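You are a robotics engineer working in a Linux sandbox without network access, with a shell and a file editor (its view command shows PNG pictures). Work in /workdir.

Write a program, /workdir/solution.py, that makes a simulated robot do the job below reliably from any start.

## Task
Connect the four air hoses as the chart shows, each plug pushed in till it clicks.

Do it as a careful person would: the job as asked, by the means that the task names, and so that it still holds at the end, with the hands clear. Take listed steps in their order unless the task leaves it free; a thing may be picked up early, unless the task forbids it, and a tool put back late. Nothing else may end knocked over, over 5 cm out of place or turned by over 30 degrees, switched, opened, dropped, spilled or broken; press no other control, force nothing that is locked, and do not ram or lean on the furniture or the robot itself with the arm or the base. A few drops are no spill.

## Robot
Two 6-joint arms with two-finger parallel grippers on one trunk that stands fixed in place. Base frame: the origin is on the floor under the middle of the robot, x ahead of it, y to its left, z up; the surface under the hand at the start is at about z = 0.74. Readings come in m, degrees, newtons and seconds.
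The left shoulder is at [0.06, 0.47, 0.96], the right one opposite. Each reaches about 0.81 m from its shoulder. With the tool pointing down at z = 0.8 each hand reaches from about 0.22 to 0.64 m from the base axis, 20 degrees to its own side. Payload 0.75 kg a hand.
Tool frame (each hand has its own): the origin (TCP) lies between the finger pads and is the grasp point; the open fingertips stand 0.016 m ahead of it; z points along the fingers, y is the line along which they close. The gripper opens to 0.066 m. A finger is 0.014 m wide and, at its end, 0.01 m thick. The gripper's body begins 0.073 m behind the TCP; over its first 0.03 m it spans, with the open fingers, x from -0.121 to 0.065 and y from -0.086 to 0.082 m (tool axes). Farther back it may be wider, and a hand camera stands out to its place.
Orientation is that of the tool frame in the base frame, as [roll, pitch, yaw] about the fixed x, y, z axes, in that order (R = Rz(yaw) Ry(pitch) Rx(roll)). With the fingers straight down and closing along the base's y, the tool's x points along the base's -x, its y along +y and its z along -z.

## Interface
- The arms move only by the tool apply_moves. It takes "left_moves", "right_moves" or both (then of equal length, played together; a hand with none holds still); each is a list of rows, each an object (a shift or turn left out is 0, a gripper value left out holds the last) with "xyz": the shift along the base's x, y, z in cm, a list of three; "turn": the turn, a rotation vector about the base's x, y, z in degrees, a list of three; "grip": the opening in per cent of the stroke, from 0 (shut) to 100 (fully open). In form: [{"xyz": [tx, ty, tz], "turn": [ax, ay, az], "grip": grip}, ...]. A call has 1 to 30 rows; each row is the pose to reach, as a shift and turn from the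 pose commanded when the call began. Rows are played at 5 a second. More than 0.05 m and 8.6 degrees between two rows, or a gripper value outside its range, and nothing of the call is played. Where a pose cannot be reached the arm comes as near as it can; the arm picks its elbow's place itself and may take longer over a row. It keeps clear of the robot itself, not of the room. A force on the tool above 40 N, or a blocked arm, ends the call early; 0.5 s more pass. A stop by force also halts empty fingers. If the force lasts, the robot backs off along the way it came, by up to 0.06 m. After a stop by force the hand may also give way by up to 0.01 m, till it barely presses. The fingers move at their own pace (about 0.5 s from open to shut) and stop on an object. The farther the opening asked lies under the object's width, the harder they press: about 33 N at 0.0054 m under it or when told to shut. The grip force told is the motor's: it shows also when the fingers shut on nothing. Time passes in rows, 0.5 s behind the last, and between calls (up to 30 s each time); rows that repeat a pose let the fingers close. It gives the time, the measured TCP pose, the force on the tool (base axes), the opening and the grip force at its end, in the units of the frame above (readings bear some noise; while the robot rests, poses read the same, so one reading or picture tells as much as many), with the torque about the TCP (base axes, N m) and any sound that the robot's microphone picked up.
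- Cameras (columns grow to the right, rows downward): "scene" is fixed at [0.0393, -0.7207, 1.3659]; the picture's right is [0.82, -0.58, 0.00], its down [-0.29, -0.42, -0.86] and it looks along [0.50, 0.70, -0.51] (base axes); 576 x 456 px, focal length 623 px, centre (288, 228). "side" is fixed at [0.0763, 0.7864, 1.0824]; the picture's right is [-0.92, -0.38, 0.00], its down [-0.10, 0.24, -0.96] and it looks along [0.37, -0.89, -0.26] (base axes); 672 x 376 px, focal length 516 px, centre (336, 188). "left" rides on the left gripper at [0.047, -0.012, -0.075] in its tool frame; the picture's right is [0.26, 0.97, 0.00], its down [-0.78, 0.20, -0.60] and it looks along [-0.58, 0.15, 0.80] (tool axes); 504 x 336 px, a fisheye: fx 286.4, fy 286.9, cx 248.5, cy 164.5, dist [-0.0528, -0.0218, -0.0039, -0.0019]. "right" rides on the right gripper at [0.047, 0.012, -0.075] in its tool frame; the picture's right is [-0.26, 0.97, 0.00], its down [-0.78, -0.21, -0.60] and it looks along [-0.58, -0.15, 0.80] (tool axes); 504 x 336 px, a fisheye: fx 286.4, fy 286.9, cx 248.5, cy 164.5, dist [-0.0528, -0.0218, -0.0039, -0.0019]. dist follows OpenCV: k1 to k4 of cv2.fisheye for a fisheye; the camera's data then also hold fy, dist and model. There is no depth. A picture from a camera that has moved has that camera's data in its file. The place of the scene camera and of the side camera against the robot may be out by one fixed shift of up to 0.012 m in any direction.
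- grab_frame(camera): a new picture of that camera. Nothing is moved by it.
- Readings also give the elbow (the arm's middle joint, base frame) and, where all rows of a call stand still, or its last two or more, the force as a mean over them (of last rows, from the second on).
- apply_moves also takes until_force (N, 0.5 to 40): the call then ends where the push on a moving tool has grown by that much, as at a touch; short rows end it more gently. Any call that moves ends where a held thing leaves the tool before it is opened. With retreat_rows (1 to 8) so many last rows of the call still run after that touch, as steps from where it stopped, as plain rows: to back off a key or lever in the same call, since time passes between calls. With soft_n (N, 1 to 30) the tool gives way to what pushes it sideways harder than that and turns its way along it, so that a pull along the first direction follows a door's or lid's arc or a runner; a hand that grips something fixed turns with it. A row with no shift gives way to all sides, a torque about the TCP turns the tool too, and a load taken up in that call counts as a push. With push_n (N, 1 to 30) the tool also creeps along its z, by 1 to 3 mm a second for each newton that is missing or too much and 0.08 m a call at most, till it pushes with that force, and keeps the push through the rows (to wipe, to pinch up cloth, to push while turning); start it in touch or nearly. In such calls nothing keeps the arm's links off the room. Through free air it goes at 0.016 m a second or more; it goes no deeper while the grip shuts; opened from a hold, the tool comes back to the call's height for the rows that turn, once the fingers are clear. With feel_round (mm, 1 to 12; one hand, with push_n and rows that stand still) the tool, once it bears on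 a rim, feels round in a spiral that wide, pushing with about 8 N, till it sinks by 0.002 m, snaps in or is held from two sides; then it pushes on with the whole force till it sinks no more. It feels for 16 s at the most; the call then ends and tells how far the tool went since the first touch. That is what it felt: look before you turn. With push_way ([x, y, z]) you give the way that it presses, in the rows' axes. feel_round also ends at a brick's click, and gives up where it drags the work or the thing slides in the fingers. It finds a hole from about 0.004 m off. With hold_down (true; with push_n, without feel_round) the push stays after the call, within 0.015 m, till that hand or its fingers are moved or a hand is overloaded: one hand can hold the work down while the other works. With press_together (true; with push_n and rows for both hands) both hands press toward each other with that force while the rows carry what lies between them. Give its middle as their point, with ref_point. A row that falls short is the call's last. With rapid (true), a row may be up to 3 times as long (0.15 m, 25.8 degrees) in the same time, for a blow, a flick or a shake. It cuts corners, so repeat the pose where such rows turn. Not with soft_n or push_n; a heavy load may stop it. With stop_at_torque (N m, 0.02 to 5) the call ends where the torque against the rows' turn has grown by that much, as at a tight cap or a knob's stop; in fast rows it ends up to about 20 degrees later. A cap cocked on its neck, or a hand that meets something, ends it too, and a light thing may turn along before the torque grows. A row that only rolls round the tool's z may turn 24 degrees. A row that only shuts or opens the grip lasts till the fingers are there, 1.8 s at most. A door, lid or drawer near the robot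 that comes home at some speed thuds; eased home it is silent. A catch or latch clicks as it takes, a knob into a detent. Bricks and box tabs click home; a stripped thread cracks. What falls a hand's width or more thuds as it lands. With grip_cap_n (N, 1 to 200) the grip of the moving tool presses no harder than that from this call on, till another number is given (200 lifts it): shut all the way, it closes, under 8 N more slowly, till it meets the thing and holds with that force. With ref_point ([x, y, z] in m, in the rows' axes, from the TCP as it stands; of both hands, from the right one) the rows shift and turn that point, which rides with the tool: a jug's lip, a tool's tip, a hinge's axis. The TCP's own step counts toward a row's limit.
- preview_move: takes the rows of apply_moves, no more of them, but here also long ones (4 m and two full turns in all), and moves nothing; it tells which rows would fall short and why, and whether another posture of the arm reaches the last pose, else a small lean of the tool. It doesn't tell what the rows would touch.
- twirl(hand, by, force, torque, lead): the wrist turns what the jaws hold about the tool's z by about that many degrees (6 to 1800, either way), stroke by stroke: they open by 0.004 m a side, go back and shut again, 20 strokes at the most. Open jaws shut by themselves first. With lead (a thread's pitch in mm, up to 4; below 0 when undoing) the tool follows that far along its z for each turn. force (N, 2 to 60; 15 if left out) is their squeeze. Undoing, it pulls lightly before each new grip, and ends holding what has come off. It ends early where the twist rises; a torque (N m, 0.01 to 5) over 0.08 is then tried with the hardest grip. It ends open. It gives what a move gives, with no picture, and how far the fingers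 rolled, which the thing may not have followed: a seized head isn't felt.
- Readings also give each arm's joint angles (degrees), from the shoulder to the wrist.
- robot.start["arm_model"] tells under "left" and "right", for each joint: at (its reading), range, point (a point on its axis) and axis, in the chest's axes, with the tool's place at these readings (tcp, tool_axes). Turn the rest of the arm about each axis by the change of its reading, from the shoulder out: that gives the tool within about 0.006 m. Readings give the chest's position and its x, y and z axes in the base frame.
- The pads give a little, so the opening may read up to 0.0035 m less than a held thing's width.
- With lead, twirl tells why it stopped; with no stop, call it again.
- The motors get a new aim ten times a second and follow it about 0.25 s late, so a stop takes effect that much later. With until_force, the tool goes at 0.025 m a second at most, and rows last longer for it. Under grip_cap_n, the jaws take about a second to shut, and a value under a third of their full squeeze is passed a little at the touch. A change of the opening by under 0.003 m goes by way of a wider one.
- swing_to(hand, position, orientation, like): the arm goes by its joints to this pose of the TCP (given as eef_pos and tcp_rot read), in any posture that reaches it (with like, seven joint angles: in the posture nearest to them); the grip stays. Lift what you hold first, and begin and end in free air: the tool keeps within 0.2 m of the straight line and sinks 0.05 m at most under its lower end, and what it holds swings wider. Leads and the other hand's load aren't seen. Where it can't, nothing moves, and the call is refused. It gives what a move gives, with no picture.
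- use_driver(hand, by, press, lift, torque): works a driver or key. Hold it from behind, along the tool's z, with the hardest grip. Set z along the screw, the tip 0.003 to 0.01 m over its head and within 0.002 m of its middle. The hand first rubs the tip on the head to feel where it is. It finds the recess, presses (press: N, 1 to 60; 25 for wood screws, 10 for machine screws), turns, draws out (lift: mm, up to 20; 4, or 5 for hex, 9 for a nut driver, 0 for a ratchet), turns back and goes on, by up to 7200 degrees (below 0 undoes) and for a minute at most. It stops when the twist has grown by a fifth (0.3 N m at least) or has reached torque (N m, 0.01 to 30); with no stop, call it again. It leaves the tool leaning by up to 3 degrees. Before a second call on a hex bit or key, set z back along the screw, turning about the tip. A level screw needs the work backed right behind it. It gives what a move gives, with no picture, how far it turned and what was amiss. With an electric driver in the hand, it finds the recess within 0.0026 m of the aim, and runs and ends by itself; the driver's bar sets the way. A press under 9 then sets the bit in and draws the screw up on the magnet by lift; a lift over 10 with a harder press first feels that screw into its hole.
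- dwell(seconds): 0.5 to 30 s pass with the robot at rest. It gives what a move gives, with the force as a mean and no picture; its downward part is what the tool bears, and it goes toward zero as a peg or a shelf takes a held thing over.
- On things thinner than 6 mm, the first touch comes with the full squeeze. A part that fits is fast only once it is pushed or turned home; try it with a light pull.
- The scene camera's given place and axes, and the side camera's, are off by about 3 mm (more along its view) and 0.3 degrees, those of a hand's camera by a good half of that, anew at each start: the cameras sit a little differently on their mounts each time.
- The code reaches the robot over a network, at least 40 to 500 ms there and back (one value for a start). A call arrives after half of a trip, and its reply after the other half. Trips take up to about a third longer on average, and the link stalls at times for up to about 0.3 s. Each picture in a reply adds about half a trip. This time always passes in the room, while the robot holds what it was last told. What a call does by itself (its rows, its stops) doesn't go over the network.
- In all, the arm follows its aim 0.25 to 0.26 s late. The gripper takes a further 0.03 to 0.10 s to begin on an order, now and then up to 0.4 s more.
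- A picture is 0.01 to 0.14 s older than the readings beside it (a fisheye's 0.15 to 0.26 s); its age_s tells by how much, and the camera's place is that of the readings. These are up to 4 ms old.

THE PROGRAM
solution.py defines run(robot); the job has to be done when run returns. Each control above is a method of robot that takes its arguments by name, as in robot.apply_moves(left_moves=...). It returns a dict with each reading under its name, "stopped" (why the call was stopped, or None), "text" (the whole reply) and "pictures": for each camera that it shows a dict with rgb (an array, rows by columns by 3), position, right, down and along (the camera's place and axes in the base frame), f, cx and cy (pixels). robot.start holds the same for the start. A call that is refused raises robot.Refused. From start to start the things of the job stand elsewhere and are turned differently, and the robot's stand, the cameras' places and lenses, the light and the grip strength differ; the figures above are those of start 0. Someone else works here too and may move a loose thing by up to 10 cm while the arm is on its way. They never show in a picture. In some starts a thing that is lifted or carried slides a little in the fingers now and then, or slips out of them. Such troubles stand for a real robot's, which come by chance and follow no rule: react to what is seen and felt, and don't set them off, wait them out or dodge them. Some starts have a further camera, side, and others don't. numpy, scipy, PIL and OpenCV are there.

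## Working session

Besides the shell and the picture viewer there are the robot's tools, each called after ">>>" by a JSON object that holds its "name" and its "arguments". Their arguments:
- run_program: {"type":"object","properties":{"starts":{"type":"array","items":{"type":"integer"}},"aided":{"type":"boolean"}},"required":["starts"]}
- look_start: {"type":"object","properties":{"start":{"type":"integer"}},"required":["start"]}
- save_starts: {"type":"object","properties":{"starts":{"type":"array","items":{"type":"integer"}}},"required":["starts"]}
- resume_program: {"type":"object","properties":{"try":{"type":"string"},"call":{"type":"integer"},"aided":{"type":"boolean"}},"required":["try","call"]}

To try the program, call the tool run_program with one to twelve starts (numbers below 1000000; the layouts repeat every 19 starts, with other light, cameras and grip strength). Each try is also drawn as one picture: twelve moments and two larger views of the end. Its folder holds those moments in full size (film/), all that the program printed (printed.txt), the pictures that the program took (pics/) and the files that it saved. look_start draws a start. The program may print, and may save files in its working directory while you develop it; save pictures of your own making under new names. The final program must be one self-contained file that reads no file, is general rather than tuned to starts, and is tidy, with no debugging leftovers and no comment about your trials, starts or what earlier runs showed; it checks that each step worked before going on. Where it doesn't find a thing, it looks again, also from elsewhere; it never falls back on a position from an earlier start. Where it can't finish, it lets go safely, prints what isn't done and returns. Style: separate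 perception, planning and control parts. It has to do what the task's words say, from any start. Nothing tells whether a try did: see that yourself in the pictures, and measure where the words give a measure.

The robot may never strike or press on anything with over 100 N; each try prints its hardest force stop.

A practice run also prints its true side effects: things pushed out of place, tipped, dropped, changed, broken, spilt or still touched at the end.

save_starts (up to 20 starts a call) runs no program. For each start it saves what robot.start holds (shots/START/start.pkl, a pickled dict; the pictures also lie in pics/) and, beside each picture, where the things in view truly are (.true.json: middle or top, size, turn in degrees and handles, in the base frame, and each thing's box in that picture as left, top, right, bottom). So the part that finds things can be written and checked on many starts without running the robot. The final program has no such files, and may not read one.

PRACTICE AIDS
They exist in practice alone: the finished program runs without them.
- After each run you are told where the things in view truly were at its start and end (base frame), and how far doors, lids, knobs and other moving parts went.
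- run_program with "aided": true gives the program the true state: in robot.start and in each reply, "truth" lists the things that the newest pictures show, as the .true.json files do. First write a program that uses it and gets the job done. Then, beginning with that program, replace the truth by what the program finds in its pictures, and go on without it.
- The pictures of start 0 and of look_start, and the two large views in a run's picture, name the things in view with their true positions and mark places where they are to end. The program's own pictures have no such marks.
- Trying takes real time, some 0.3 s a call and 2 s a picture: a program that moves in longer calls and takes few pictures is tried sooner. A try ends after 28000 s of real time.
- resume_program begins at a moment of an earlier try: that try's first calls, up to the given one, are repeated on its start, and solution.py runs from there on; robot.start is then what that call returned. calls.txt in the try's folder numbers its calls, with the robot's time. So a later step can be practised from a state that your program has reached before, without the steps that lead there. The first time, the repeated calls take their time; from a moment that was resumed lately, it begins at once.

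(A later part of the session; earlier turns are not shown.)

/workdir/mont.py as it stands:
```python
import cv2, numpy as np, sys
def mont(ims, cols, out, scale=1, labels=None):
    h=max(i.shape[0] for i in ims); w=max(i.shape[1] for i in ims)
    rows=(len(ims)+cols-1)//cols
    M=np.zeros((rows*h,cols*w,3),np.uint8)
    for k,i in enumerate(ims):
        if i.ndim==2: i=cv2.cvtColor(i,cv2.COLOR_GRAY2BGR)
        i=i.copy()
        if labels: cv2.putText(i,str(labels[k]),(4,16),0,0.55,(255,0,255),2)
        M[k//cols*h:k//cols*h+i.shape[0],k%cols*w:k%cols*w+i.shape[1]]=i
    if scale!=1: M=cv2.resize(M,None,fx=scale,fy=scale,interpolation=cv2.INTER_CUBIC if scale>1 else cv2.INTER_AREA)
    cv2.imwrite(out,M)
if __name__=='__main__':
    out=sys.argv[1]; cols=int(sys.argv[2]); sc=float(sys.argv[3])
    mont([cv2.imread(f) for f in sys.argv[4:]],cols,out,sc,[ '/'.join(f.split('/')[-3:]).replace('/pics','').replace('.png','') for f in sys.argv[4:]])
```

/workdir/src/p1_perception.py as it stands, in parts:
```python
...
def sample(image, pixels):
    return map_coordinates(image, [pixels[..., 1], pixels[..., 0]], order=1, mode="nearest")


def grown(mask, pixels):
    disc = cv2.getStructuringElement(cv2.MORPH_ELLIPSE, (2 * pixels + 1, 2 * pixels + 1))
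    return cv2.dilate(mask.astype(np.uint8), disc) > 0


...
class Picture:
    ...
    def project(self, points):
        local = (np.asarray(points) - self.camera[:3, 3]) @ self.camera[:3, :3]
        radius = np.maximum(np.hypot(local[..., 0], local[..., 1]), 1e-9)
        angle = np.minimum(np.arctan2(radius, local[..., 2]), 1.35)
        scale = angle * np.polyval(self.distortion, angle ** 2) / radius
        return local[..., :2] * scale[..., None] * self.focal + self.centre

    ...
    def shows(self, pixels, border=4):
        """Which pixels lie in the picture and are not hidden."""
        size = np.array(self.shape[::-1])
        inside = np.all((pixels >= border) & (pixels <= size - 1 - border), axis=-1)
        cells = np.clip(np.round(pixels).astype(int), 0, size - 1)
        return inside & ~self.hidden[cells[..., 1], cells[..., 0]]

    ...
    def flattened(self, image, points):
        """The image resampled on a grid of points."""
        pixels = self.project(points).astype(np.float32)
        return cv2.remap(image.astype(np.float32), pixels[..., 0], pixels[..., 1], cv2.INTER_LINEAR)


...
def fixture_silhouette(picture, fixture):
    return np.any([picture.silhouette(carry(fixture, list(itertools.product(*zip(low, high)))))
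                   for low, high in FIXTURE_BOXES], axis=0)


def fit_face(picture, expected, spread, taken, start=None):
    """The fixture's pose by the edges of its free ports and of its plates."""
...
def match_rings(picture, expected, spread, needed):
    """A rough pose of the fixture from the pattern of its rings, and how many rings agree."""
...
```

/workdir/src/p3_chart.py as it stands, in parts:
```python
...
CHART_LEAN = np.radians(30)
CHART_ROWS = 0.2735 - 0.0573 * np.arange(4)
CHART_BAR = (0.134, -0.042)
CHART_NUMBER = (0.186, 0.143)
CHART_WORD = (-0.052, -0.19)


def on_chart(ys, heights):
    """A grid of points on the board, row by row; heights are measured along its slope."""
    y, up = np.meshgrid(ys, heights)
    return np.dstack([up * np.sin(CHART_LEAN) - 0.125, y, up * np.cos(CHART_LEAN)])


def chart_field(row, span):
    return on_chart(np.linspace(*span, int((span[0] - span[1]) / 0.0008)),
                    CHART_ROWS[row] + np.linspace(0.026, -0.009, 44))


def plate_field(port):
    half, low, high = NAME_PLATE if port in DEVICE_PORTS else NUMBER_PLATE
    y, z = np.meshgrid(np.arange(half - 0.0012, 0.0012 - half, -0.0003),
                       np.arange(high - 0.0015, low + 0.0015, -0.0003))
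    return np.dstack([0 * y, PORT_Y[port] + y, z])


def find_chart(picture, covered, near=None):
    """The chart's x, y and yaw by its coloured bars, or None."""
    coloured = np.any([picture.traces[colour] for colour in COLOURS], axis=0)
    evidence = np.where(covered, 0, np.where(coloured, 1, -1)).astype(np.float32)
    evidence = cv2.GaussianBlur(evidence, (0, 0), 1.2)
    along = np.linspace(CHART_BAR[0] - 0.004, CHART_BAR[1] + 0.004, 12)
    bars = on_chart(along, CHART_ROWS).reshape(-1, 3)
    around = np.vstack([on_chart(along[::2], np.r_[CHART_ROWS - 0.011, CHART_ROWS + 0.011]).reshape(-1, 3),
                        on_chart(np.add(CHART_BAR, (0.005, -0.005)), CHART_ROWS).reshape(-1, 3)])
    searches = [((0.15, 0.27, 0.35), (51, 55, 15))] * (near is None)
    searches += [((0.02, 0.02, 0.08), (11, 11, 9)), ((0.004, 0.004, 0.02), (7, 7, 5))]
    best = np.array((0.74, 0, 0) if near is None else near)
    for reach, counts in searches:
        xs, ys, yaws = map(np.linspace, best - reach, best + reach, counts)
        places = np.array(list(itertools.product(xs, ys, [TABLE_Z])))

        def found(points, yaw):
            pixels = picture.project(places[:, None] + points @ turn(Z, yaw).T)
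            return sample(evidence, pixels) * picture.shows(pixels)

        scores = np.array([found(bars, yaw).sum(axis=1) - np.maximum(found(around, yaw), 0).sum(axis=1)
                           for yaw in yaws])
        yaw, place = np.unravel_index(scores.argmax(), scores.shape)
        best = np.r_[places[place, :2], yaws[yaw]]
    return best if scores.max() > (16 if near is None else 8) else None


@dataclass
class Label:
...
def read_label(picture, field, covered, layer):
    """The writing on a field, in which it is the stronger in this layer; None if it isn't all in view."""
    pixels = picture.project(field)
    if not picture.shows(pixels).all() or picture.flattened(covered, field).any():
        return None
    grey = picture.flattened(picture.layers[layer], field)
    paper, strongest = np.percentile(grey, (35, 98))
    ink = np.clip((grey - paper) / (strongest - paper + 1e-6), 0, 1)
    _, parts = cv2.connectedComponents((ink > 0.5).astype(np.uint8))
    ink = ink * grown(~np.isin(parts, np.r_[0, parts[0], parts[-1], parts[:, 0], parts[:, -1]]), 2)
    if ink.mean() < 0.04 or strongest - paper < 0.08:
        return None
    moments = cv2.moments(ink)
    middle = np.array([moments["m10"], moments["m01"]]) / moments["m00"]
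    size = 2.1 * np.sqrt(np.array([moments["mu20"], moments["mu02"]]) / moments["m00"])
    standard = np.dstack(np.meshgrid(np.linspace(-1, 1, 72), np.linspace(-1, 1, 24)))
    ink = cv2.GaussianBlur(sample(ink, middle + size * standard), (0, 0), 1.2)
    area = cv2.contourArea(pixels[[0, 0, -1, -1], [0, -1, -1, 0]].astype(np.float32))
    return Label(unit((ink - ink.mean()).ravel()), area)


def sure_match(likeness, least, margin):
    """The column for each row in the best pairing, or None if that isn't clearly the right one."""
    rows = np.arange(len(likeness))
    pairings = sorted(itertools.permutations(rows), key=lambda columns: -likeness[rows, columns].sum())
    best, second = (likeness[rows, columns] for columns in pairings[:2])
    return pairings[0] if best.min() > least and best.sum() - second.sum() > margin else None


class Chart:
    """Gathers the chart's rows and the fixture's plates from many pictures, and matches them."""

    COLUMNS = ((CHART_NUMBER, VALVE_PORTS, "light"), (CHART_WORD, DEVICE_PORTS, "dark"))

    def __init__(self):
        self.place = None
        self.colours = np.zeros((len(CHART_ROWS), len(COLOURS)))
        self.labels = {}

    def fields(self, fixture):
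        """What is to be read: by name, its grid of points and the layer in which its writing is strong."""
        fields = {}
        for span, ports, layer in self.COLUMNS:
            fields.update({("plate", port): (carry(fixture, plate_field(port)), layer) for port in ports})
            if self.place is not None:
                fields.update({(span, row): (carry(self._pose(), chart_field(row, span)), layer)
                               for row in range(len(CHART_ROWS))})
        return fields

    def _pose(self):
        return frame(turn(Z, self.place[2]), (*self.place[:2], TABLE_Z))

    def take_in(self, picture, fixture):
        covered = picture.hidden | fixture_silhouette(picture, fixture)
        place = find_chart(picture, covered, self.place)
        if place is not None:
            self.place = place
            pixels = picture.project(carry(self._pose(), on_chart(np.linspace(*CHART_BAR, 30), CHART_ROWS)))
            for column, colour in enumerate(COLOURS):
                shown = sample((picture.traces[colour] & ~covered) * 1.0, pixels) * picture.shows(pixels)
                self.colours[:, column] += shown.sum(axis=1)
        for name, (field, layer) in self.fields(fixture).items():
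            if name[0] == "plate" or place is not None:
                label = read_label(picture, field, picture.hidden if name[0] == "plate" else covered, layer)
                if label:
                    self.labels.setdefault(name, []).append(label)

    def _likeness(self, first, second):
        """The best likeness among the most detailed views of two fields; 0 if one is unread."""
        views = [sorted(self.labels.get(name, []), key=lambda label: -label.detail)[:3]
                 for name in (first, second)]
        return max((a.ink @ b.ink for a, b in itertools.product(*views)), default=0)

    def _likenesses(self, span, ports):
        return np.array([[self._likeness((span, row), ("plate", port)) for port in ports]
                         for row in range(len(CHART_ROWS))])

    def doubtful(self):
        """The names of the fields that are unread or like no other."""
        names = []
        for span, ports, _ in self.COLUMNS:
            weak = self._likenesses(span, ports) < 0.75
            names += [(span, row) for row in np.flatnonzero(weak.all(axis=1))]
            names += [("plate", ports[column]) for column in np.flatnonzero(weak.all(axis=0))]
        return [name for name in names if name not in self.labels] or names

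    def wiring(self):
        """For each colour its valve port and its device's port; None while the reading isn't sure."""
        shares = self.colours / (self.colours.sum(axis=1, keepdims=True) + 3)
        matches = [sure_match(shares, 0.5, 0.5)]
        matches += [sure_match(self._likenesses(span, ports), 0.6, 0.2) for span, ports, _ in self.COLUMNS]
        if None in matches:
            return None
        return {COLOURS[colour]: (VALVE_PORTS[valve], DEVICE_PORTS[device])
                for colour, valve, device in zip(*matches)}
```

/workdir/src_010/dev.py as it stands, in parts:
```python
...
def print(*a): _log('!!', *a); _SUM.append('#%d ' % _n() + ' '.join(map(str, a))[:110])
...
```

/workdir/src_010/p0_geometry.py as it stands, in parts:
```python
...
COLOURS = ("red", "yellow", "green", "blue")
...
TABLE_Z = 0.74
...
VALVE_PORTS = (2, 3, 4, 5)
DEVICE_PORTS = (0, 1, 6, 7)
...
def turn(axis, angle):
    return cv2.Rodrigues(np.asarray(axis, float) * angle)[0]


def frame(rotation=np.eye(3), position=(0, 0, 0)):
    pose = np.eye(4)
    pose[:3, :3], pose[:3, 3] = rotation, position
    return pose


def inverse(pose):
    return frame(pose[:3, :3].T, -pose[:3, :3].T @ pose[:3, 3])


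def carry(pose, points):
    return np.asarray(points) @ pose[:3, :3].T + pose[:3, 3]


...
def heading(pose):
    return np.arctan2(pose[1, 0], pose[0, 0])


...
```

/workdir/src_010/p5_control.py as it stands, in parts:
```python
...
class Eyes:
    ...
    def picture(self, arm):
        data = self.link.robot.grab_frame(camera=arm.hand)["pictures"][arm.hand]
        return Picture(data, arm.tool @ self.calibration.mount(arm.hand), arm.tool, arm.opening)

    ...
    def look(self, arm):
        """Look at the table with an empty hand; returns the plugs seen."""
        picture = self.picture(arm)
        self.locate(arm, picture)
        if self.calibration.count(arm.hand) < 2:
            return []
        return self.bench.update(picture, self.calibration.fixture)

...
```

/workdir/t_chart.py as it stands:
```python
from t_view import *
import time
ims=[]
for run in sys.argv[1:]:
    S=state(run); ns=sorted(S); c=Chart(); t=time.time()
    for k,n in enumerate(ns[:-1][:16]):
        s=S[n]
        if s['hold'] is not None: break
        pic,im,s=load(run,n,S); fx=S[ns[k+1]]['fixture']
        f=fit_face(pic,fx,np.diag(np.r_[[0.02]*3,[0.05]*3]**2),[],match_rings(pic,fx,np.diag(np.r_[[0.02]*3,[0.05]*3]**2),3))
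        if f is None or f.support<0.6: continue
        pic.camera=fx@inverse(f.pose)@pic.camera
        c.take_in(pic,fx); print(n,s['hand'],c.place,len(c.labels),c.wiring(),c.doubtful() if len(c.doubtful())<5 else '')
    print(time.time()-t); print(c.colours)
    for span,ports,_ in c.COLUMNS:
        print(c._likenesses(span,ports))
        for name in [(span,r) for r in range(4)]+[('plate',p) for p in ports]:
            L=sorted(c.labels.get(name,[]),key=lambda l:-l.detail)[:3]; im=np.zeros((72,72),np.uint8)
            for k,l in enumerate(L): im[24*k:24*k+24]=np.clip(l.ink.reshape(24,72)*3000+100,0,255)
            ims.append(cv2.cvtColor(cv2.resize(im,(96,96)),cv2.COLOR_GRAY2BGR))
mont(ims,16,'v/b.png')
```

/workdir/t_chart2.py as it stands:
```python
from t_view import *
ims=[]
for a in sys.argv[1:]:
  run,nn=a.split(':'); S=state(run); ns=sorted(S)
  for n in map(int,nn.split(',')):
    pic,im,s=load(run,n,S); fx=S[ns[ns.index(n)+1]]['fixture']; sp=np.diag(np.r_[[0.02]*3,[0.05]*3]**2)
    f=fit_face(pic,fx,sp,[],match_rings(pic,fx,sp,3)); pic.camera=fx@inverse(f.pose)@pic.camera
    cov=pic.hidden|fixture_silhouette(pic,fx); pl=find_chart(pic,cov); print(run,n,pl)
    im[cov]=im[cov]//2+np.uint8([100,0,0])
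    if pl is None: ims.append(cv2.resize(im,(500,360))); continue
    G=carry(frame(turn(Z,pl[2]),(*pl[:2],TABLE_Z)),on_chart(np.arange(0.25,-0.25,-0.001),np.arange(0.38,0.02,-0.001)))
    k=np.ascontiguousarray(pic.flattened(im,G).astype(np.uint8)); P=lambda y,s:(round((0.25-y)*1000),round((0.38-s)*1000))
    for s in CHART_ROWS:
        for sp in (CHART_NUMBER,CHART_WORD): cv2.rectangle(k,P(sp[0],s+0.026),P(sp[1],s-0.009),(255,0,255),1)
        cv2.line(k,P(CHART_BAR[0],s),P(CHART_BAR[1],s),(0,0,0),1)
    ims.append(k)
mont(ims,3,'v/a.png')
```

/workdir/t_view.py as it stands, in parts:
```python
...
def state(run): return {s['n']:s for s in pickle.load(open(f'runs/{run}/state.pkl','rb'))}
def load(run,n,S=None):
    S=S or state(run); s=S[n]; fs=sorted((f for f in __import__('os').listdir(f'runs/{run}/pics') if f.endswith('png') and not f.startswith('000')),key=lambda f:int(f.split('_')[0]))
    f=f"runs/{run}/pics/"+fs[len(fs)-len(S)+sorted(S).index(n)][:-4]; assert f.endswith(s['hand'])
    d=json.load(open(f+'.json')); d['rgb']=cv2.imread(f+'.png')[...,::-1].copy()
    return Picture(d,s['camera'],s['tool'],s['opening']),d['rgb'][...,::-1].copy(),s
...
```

View /workdir/v/a.png

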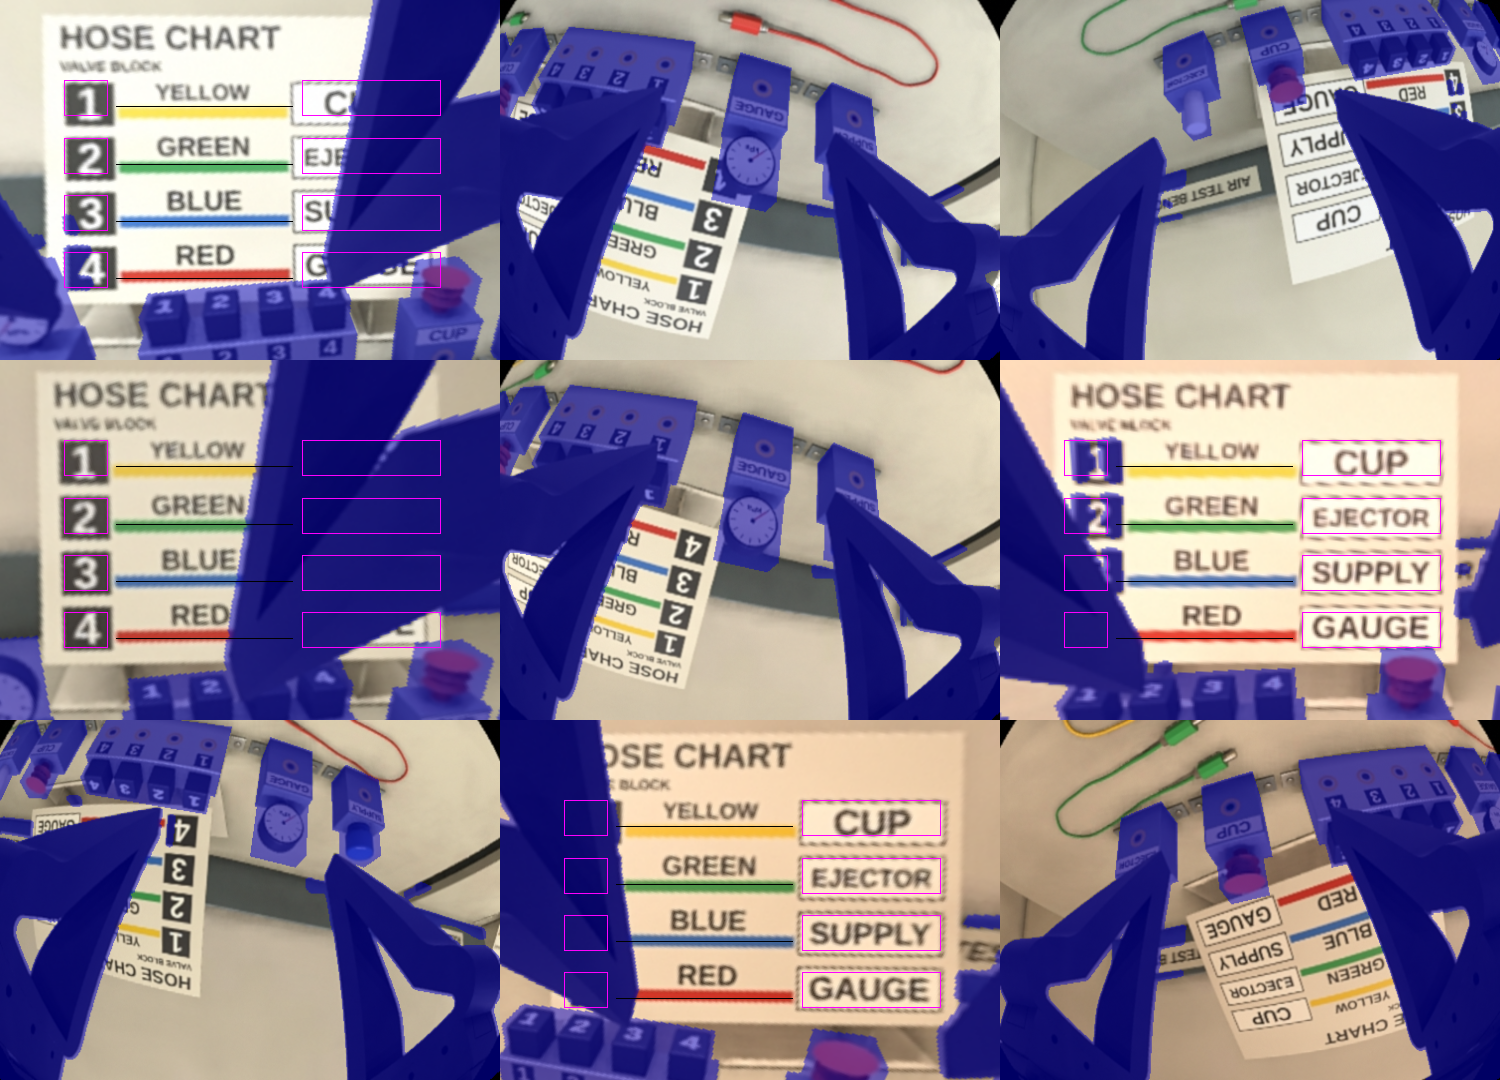

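```bash
cd /workdir; cat > sub.py <<'E'
def sub(path, old, new, count=1):
    path='/workdir/src/'+[f for f in __import__('os').listdir('/workdir/src') if f.startswith(path)][0]
    s=open(path).read(); assert old in s, old; open(path,'w').write(s.replace(old,new,count))
def between(path, start, end, new):
    path='/workdir/src/'+[f for f in __import__('os').listdir('/workdir/src') if f.startswith(path)][0]
    s=open(path).read(); a=s.index(start); b=s.index(end,a) if end else len(s); open(path,'w').write(s[:a]+new+s[b:])
E
python3 - <<'E'
from sub import *
sub('p3','''CHART_ROWS = 0.2735 - 0.0573 * np.arange(4)
CHART_BAR = (0.134, -0.042)
CHART_NUMBER = (0.186, 0.143)
CHART_WORD = (-0.052, -0.19)
''','''CHART_ROWS = 0.27 - 0.055 * np.arange(4)
CHART_BAR = (0.131, -0.039)
CHART_NUMBER = (0.183, 0.138)
CHART_WORD = (-0.046, -0.186)
''')
sub('p3',"np.linspace(0.026, -0.009, 44)","np.linspace(0.0295, -0.0105, 50)")
sub('p3',"picture.flattened(covered, field).any():","picture.flattened(covered, field).mean() > 0.06:")
sub('p3',"if not picture.shows(pixels).all() or","if picture.shows(pixels).mean() < 0.97 or")
sub('p3',"((0.004, 0.004, 0.02), (7, 7, 5))","((0.006, 0.006, 0.02), (9, 9, 5))")
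E
sed -i 's/s+0.026/s+0.0295/; s/s-0.009/s-0.0105/' t_chart2.py
python3 t_chart2.py 010_start1:5,7,22 010_start9:5,7,20 010_start0:7,20,22;  python3 t_chart.py 010_start0 010_start1 010_start9 | grep -v '^[0-9]* [lr]'
```

```text
010_start1 5 [ 0.67  0.08 -0.16]
010_start1 7 None
010_start1 22 None
010_start9 5 [ 0.78 -0.06 -0.15]
010_start9 7 None
010_start9 20 [ 0.78 -0.06 -0.18]
010_start0 7 None
010_start0 20 [ 0.73 -0.09  0.26]
010_start0 22 [ 0.72 -0.09  0.27]
20.750289916992188
[[ 0.   34.96  0.    0.  ]
 [ 0.    0.   50.13  0.  ]
 [ 0.    0.    0.   62.65]
 [75.21  0.    0.    0.  ]]
[[0 0 0 0]
 [0 0 0 0]
 [0 0 0 0]
 [0 0 0 0]]
[[0.56 0.53 0.98 0.62]
 [0.54 0.68 0.63 0.9 ]
 [0.84 0.46 0.54 0.48]
 [0.57 0.9  0.52 0.67]]
9.310080528259277
[[ 0.   28.79  0.    0.  ]
 [ 0.    0.   28.09  0.  ]
 [ 0.    0.    0.   33.02]
 [57.75  0.    0.    0.  ]]
[[0.97 0.68 0.87 0.7 ]
 [0.78 1.   0.78 0.62]
 [0.   0.   0.   0.  ]
 [0.   0.   0.   0.  ]]
[[0.58 0.39 0.61 0.47]
 [0.   0.   0.   0.  ]
 [0.   0.   0.   0.  ]
 [0.   0.   0.   0.  ]]
8.044832229614258
[[ 0.   57.58  0.    0.  ]
 [ 0.    0.   87.06  0.  ]
 [ 0.    0.    0.   80.52]
 [69.76  0.    0.    0.  ]]
[[1.   0.76 0.86 0.79]
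 [0.73 0.98 0.78 0.66]
 [0.84 0.77 1.   0.7 ]
 [0.7  0.56 0.65 1.  ]]
[[0.62 0.48 0.9  0.55]
 [0.57 0.71 0.66 0.87]
 [0.68 0.54 0.54 0.59]
 [0.59 0.84 0.53 0.65]]
```

View /workdir/v/a.png

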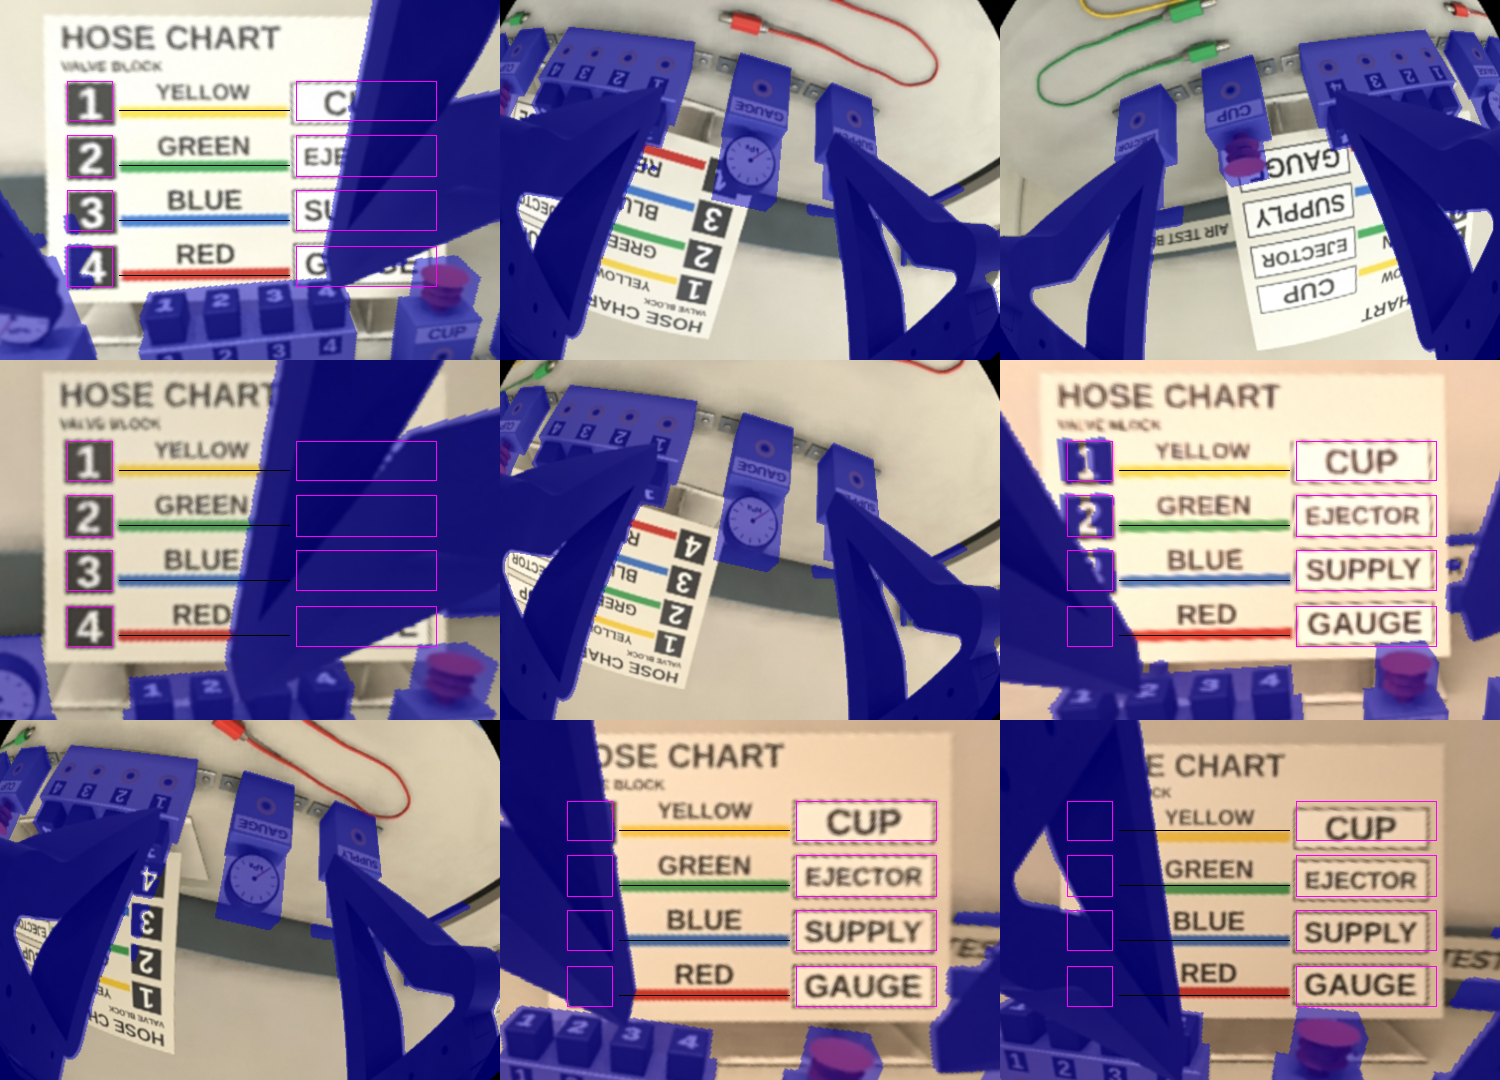

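```bash
cd /workdir; python3 - <<'E'
from sub import *
sub('p3',"CHART_WORD = (-0.046, -0.186)","CHART_WORD = (-0.047, -0.182)")
between('p3','def find_chart','@dataclass','''def sure_match(likeness, least, margin):
    """The column for each row in the best pairing, or None if that isn't clearly the right one."""
    rows = np.arange(len(likeness))
    pairings = sorted(itertools.permutations(rows), key=lambda columns: -likeness[rows, columns].sum())
    best, second = (likeness[rows, columns] for columns in pairings[:2])
    return pairings[0] if best.min() > least and best.sum() - second.sum() > margin else None


def find_chart(picture, covered):
    """The pose at which the chart's bars fit the coloured pixels best."""
    coloured = np.any(list(picture.traces.values()), axis=0)
    evidence = np.where(covered, 0, np.where(coloured, 1, -1)).astype(np.float32)
    evidence = cv2.GaussianBlur(evidence, (0, 0), 1.2)
    along = np.linspace(CHART_BAR[0] - 0.004, CHART_BAR[1] + 0.004, 12)
    bars = on_chart(along, CHART_ROWS).reshape(-1, 3)
    beside = on_chart(along[::3], np.r_[CHART_ROWS - 0.011, CHART_ROWS + 0.011])
    beyond = on_chart(np.add(CHART_BAR, (0.005, -0.005)), CHART_ROWS)
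    blank = np.vstack([beside.reshape(-1, 3), beyond.reshape(-1, 3)])

    def found(points, places, yaw):
        pixels = picture.project(places[:, None] + points @ turn(Z, yaw).T)
        return sample(evidence, pixels) * picture.shows(pixels)

    best = CHART_GUESS
    for reach, counts in (((0.15, 0.27, 0.4), (51, 55, 15)), ((0.02, 0.02, 0.1), (11, 11, 11)),
                          ((0.006, 0.006, 0.02), (9, 9, 5))):
        xs, ys, yaws = map(np.linspace, best - reach, best + reach, counts)
        places = np.array(list(itertools.product(xs, ys, [TABLE_Z])))
        scores = np.array([found(bars, places, yaw).sum(axis=1)
                           - np.maximum(found(blank, places, yaw), 0).sum(axis=1) for yaw in yaws])
        yaw, place = np.unravel_index(scores.argmax(), scores.shape)
        best = np.r_[places[place, :2], yaws[yaw]]
    return frame(turn(Z, best[2]), (*best[:2], TABLE_Z))


def bar_colours(picture, covered, chart):
    """The colour of each row's bar, or None if four bars of different colours don't show."""
    pixels = picture.project(carry(chart, on_chart(np.linspace(*CHART_BAR, 40), CHART_ROWS)))
    shares = [(sample((picture.traces[colour] & ~covered) * 1.0, pixels)
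               * picture.shows(pixels)).mean(axis=1) for colour in COLOURS]
    match = sure_match(np.transpose(shares), 0.15, 0.3)
    return match and [COLOURS[index] for index in match]


''')
sub('p3','CHART_BAR =','CHART_GUESS = np.array([0.74, 0.0, 0.0])\nCHART_BAR =')
s=open('src/p3_chart.py').read(); a=s.rindex('def sure_match'); open('src/p3_chart.py','w').write(s[:a]+'''class Chart:
    """Gathers the chart's rows and the fixture's plates from many pictures, and matches them.

    A plate goes by the name of its port, a field of the chart by its row and its span.
    """

    COLUMNS = ((CHART_NUMBER, VALVE_PORTS, "light"), (CHART_WORD, DEVICE_PORTS, "dark"))
    ROWS = range(len(CHART_ROWS))

    def __init__(self):
        self.pose = frame(position=(*CHART_GUESS[:2], TABLE_Z))
        self.colours = None
        self.labels = {}

    def read_plates(self, picture, fixture):
        for _, ports, layer in self.COLUMNS:
            for port in ports:
                field = carry(fixture, plate_field(port))
                self._keep(port, read_label(picture, field, picture.hidden, layer))

    def read_rows(self, picture, fixture):
        covered = picture.hidden | fixture_silhouette(picture, fixture)
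        pose = find_chart(picture, covered)
        colours = bar_colours(picture, covered, pose)
        if colours:
            self.pose, self.colours = pose, colours
            for row, (span, _, layer) in itertools.product(self.ROWS, self.COLUMNS):
                field = carry(pose, chart_field(row, span))
                self._keep((row, span), read_label(picture, field, covered, layer))

    def _keep(self, name, label):
        if label:
            labels = self.labels.get(name, []) + [label]
            self.labels[name] = sorted(labels, key=lambda label: -label.detail)[:4]

    def _likeness(self, span, ports):
        """For each row and port, how alike their labels are at best; 0 where one is unread."""
        def best(first, second):
            pairs = itertools.product(self.labels.get(first, []), self.labels.get(second, []))
            return max((a.ink @ b.ink for a, b in pairs), default=0)

        return np.array([[best((row, span), port) for port in ports] for row in self.ROWS])

    def doubtful(self, fixture):
        """The points of the plates and those of the chart's fields that need another look."""
        ports, fields = [], []
        for span, column_ports, _ in self.COLUMNS:
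            weak = self._likeness(span, column_ports) < 0.85
            fields += [(row, span) for row in self.ROWS if weak[row].all()]
            ports += [port for port, column in zip(column_ports, weak.T) if column.all()]
        if any(name not in self.labels for name in ports + fields):
            ports, fields = ([name for name in names if name not in self.labels]
                             for names in (ports, fields))
        return ([carry(fixture, plate_field(port)) for port in ports],
                [carry(self.pose, chart_field(*name)) for name in fields])

    def wiring(self):
        """For each colour its valve port and its device's port; None while that isn't sure."""
        valves, devices = (sure_match(self._likeness(span, ports), 0.72, 0.2)
                           for span, ports, _ in self.COLUMNS)
        if not (valves and devices):
            return None
        return {colour: (VALVE_PORTS[valve], DEVICE_PORTS[device])
                for colour, valve, device in zip(self.colours, valves, devices)}


''')
E
cat > t_chart.py <<'E'
from t_view import *
import time
for run in sys.argv[1:]:
    S=state(run); ns=sorted(S); c=Chart(); t=time.time()
    for k,n in enumerate(ns[:-1][:14]):
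        s=S[n]
        pic,im,s=load(run,n,S); fx=S[ns[k+1]]['fixture']; sp=np.diag(np.r_[[0.02]*3,[0.05]*3]**2)
        f=fit_face(pic,fx,sp,[],match_rings(pic,fx,sp,3))
        if f is None or f.support<0.6: continue
        pic.camera=fx@inverse(f.pose)@pic.camera; p0=c.pose
        c.read_plates(pic,fx); c.read_rows(pic,fx); print(n,s['hand'],c.pose is not p0 and (c.pose[:2,3],round(heading(c.pose),2)),len(c.labels),c.wiring(),[len(x) for x in c.doubtful(fx)],end=' | ')
    print(time.time()-t, c.colours)
    print(np.hstack([c._likeness(span,ports) for span,ports,_ in c.COLUMNS]))
E
python3 t_chart.py 010_start0 010_start1 010_start9
```

```text
5 left False 7 None [1, 8] | 7 left False 7 None [1, 8] | 9 left False 7 None [1, 8] | 11 left False 7 None [1, 8] | 13 left False 7 None [1, 8] | 15 left False 7 None [1, 8] | 17 left False 7 None [1, 8] | 20 right (array([ 0.73, -0.09]), np.float64(0.27)) 12 None [0, 4] | 22 right (array([ 0.72, -0.09]), np.float64(0.28)) 12 None [0, 4] | 24 right False 12 None [0, 4] | 26 right False 12 None [0, 4] | 28 right False 12 None [0, 4] | 30 right False 12 None [0, 4] | 32 right False 12 None [0, 4] | 19.92989230155945 ['yellow', 'green', 'blue', 'red']
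[[0.   0.   0.   0.   0.55 0.53 0.98 0.62]
 [0.   0.   0.   0.   0.56 0.68 0.65 0.93]
 [0.   0.   0.   0.   0.88 0.48 0.52 0.46]
 [0.   0.   0.   0.   0.56 0.9  0.55 0.67]]
5 left (array([0.67, 0.08]), np.float64(-0.16)) 9 None [1, 6] | 7 left False 9 None [1, 6] | 9 left False 9 None [1, 6] | 11 left False 9 None [1, 6] | 13 left False 10 None [0, 6] | 15 left False 10 None [0, 6] | 17 left False 10 None [0, 6] | 20 right False 10 None [0, 6] | 22 right False 10 None [0, 6] | 24 right False 10 None [0, 6] | 26 right False 10 None [0, 6] | 28 right False 10 None [0, 6] | 30 right False 10 None [0, 6] | 32 right False 10 None [0, 6] | 24.144748210906982 ['yellow', 'green', 'blue', 'red']
[[0.97 0.68 0.87 0.7  0.   0.   0.   0.  ]
 [0.78 1.   0.78 0.62 0.   0.   0.   0.  ]
 [0.   0.   0.   0.   0.   0.   0.   0.  ]
 [0.   0.   0.   0.   0.   0.   0.   0.  ]]
5 left (array([ 0.78, -0.06]), np.float64(-0.15)) 11 None [1, 4] | 7 left False 11 None [1, 4] | 9 left False 11 None [1, 4] | 11 left False 11 None [1, 4] | 13 left False 12 None [0, 4] | 15 left False 12 None [0, 4] | 17 left False 12 None [0, 4] | 20 right (array([ 0.78, -0.06]), np.float64(-0.17)) 16 {'yellow': (2, 6), 'green': (3, 7), 'blue': (4, 0), 'red': (5, 1)} [4, 4] | 22 right False 16 {'yellow': (2, 6), 'green': (3, 7), 'blue': (4, 0), 'red': (5, 1)} [4, 4] | 24 right False 16 {'yellow': (2, 6), 'green': (3, 7), 'blue': (4, 0), 'red': (5, 1)} [3, 3] | 26 right False 16 {'yellow': (2, 6), 'green': (3, 7), 'blue': (4, 0), 'red': (5, 1)} [3, 3] | 28 right False 16 {'yellow': (2, 6), 'green': (3, 7), 'blue': (4, 0), 'red': (5, 1)} [3, 3] | 30 right False 16 {'yellow': (2, 6), 'green': (3, 7), 'blue': (4, 0), 'red': (5, 1)} [3, 3] | 32 right False 16 {'yellow': (2, 6), 'green': (3, 7), 'blue': (4, 0), 'red': (5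, 1)} [3, 3] | 26.445038080215454 ['yellow', 'green', 'blue', 'red']
[[1.   0.76 0.87 0.79 0.62 0.47 0.8  0.53]
 [0.77 0.98 0.78 0.66 0.59 0.73 0.68 0.92]
 [0.84 0.77 0.99 0.7  0.81 0.34 0.52 0.53]
 [0.71 0.56 0.66 0.99 0.59 0.83 0.52 0.64]]
```

```bash
cd /workdir; cat > t_chart2.py <<'E'
from t_view import *
ims=[]
for a in sys.argv[1:]:
  run,nn=a.split(':'); S=state(run); ns=sorted(S)
  for n in map(int,nn.split(',')):
    pic,im,s=load(run,n,S); fx=S[ns[ns.index(n)+1]]['fixture']; sp=np.diag(np.r_[[0.02]*3,[0.05]*3]**2)
    f=fit_face(pic,fx,sp,[],match_rings(pic,fx,sp,3)); pic.camera=fx@inverse(f.pose)@pic.camera
    cov=pic.hidden|fixture_silhouette(pic,fx); F=find_chart(pic,cov); print(run,n,F[:2,3],heading(F),bar_colours(pic,cov,F))
    im[cov]=im[cov]//2+np.uint8([100,0,0]); im[np.any(list(pic.traces.values()),axis=0)&~cov]=(0,255,0)
    for r in pic.project(carry(F,on_chart(np.linspace(*CHART_BAR,12),CHART_ROWS))):
        for u in r: cv2.circle(im,tuple(map(int,u)),1,(255,0,255),-1)
    ims.append(im)
mont(ims,3,'v/a.png')
E
python3 t_chart2.py 010_start1:7,20,22 010_start9:7 010_start0:5,7
```

```text
010_start1 7 [0.64 0.08] -0.24142857142857144 None
010_start1 20 [0.67 0.07] -0.14142857142857143 None
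010_start1 22 [0.64 0.08] -0.002857142857142843 None
010_start9 7 [ 0.77 -0.06] -0.15142857142857144 None
010_start0 5 [ 0.72 -0.09] 0.24857142857142864 None
010_start0 7 [ 0.56 -0.3 ] -0.12 None
```

View /workdir/v/a.png

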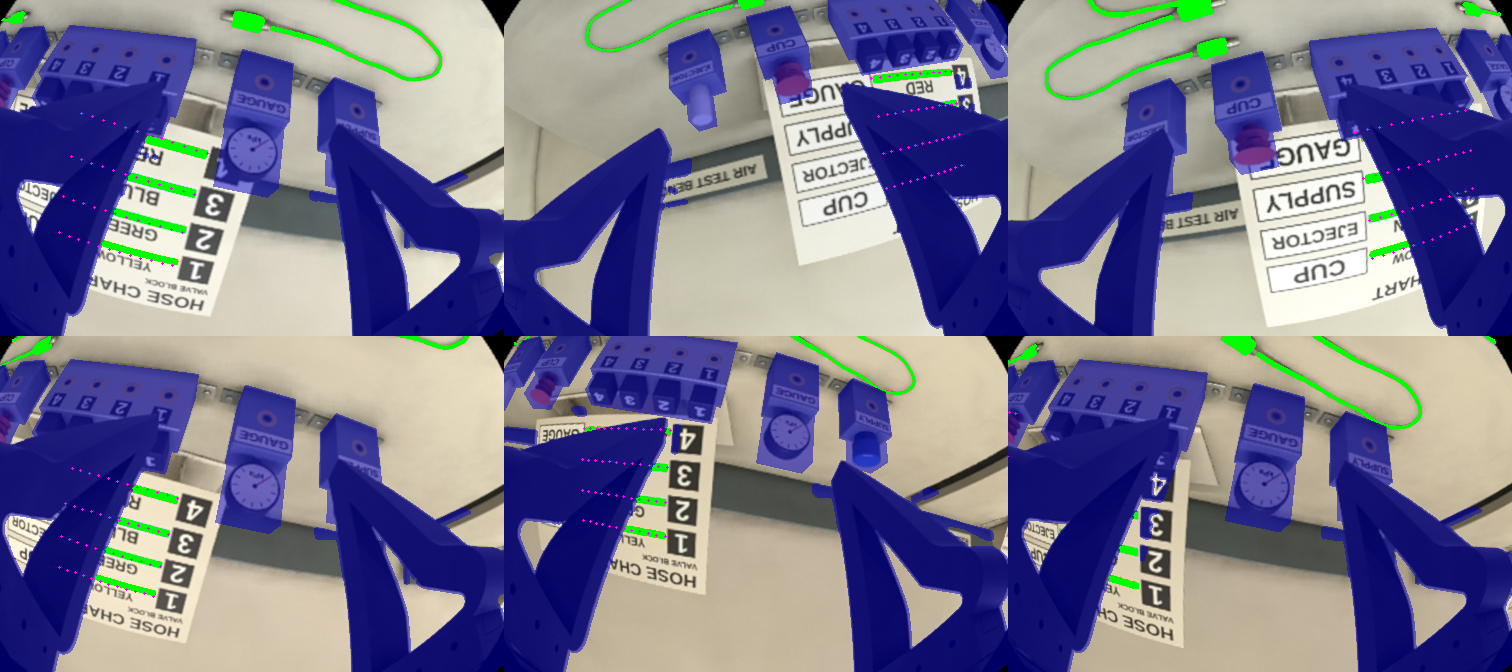

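```bash
cd /workdir; python3 - <<'E'
from sub import *
sub('p3',"evidence = cv2.GaussianBlur(evidence, (0, 0), 1.2)","evidence = cv2.GaussianBlur(evidence, (0, 0), 2)")
sub('p3',"np.where(covered, 0, np.where(coloured, 1, -1))","np.where(covered, 0, np.where(coloured, 1, -0.4))")
sub('p3',"(picture.traces[colour] & ~covered) * 1.0","grown(picture.traces[colour] & ~covered, 2) * 1.0")
E
python3 t_chart2.py 010_start1:7,20,22 010_start9:7 010_start0:5,7
```

```text
010_start1 7 [0.65 0.08] -0.21142857142857147 ['yellow', 'green', 'blue', 'red']
010_start1 20 [0.67 0.07] -0.15142857142857144 None
010_start1 22 [0.65 0.08] -0.012857142857142841 None
010_start9 7 [ 0.77 -0.06] -0.08428571428571428 ['yellow', 'green', 'blue', 'red']
010_start0 5 [ 0.72 -0.09] 0.2585714285714287 None
010_start0 7 [ 0.71 -0.06] 0.5 None
```

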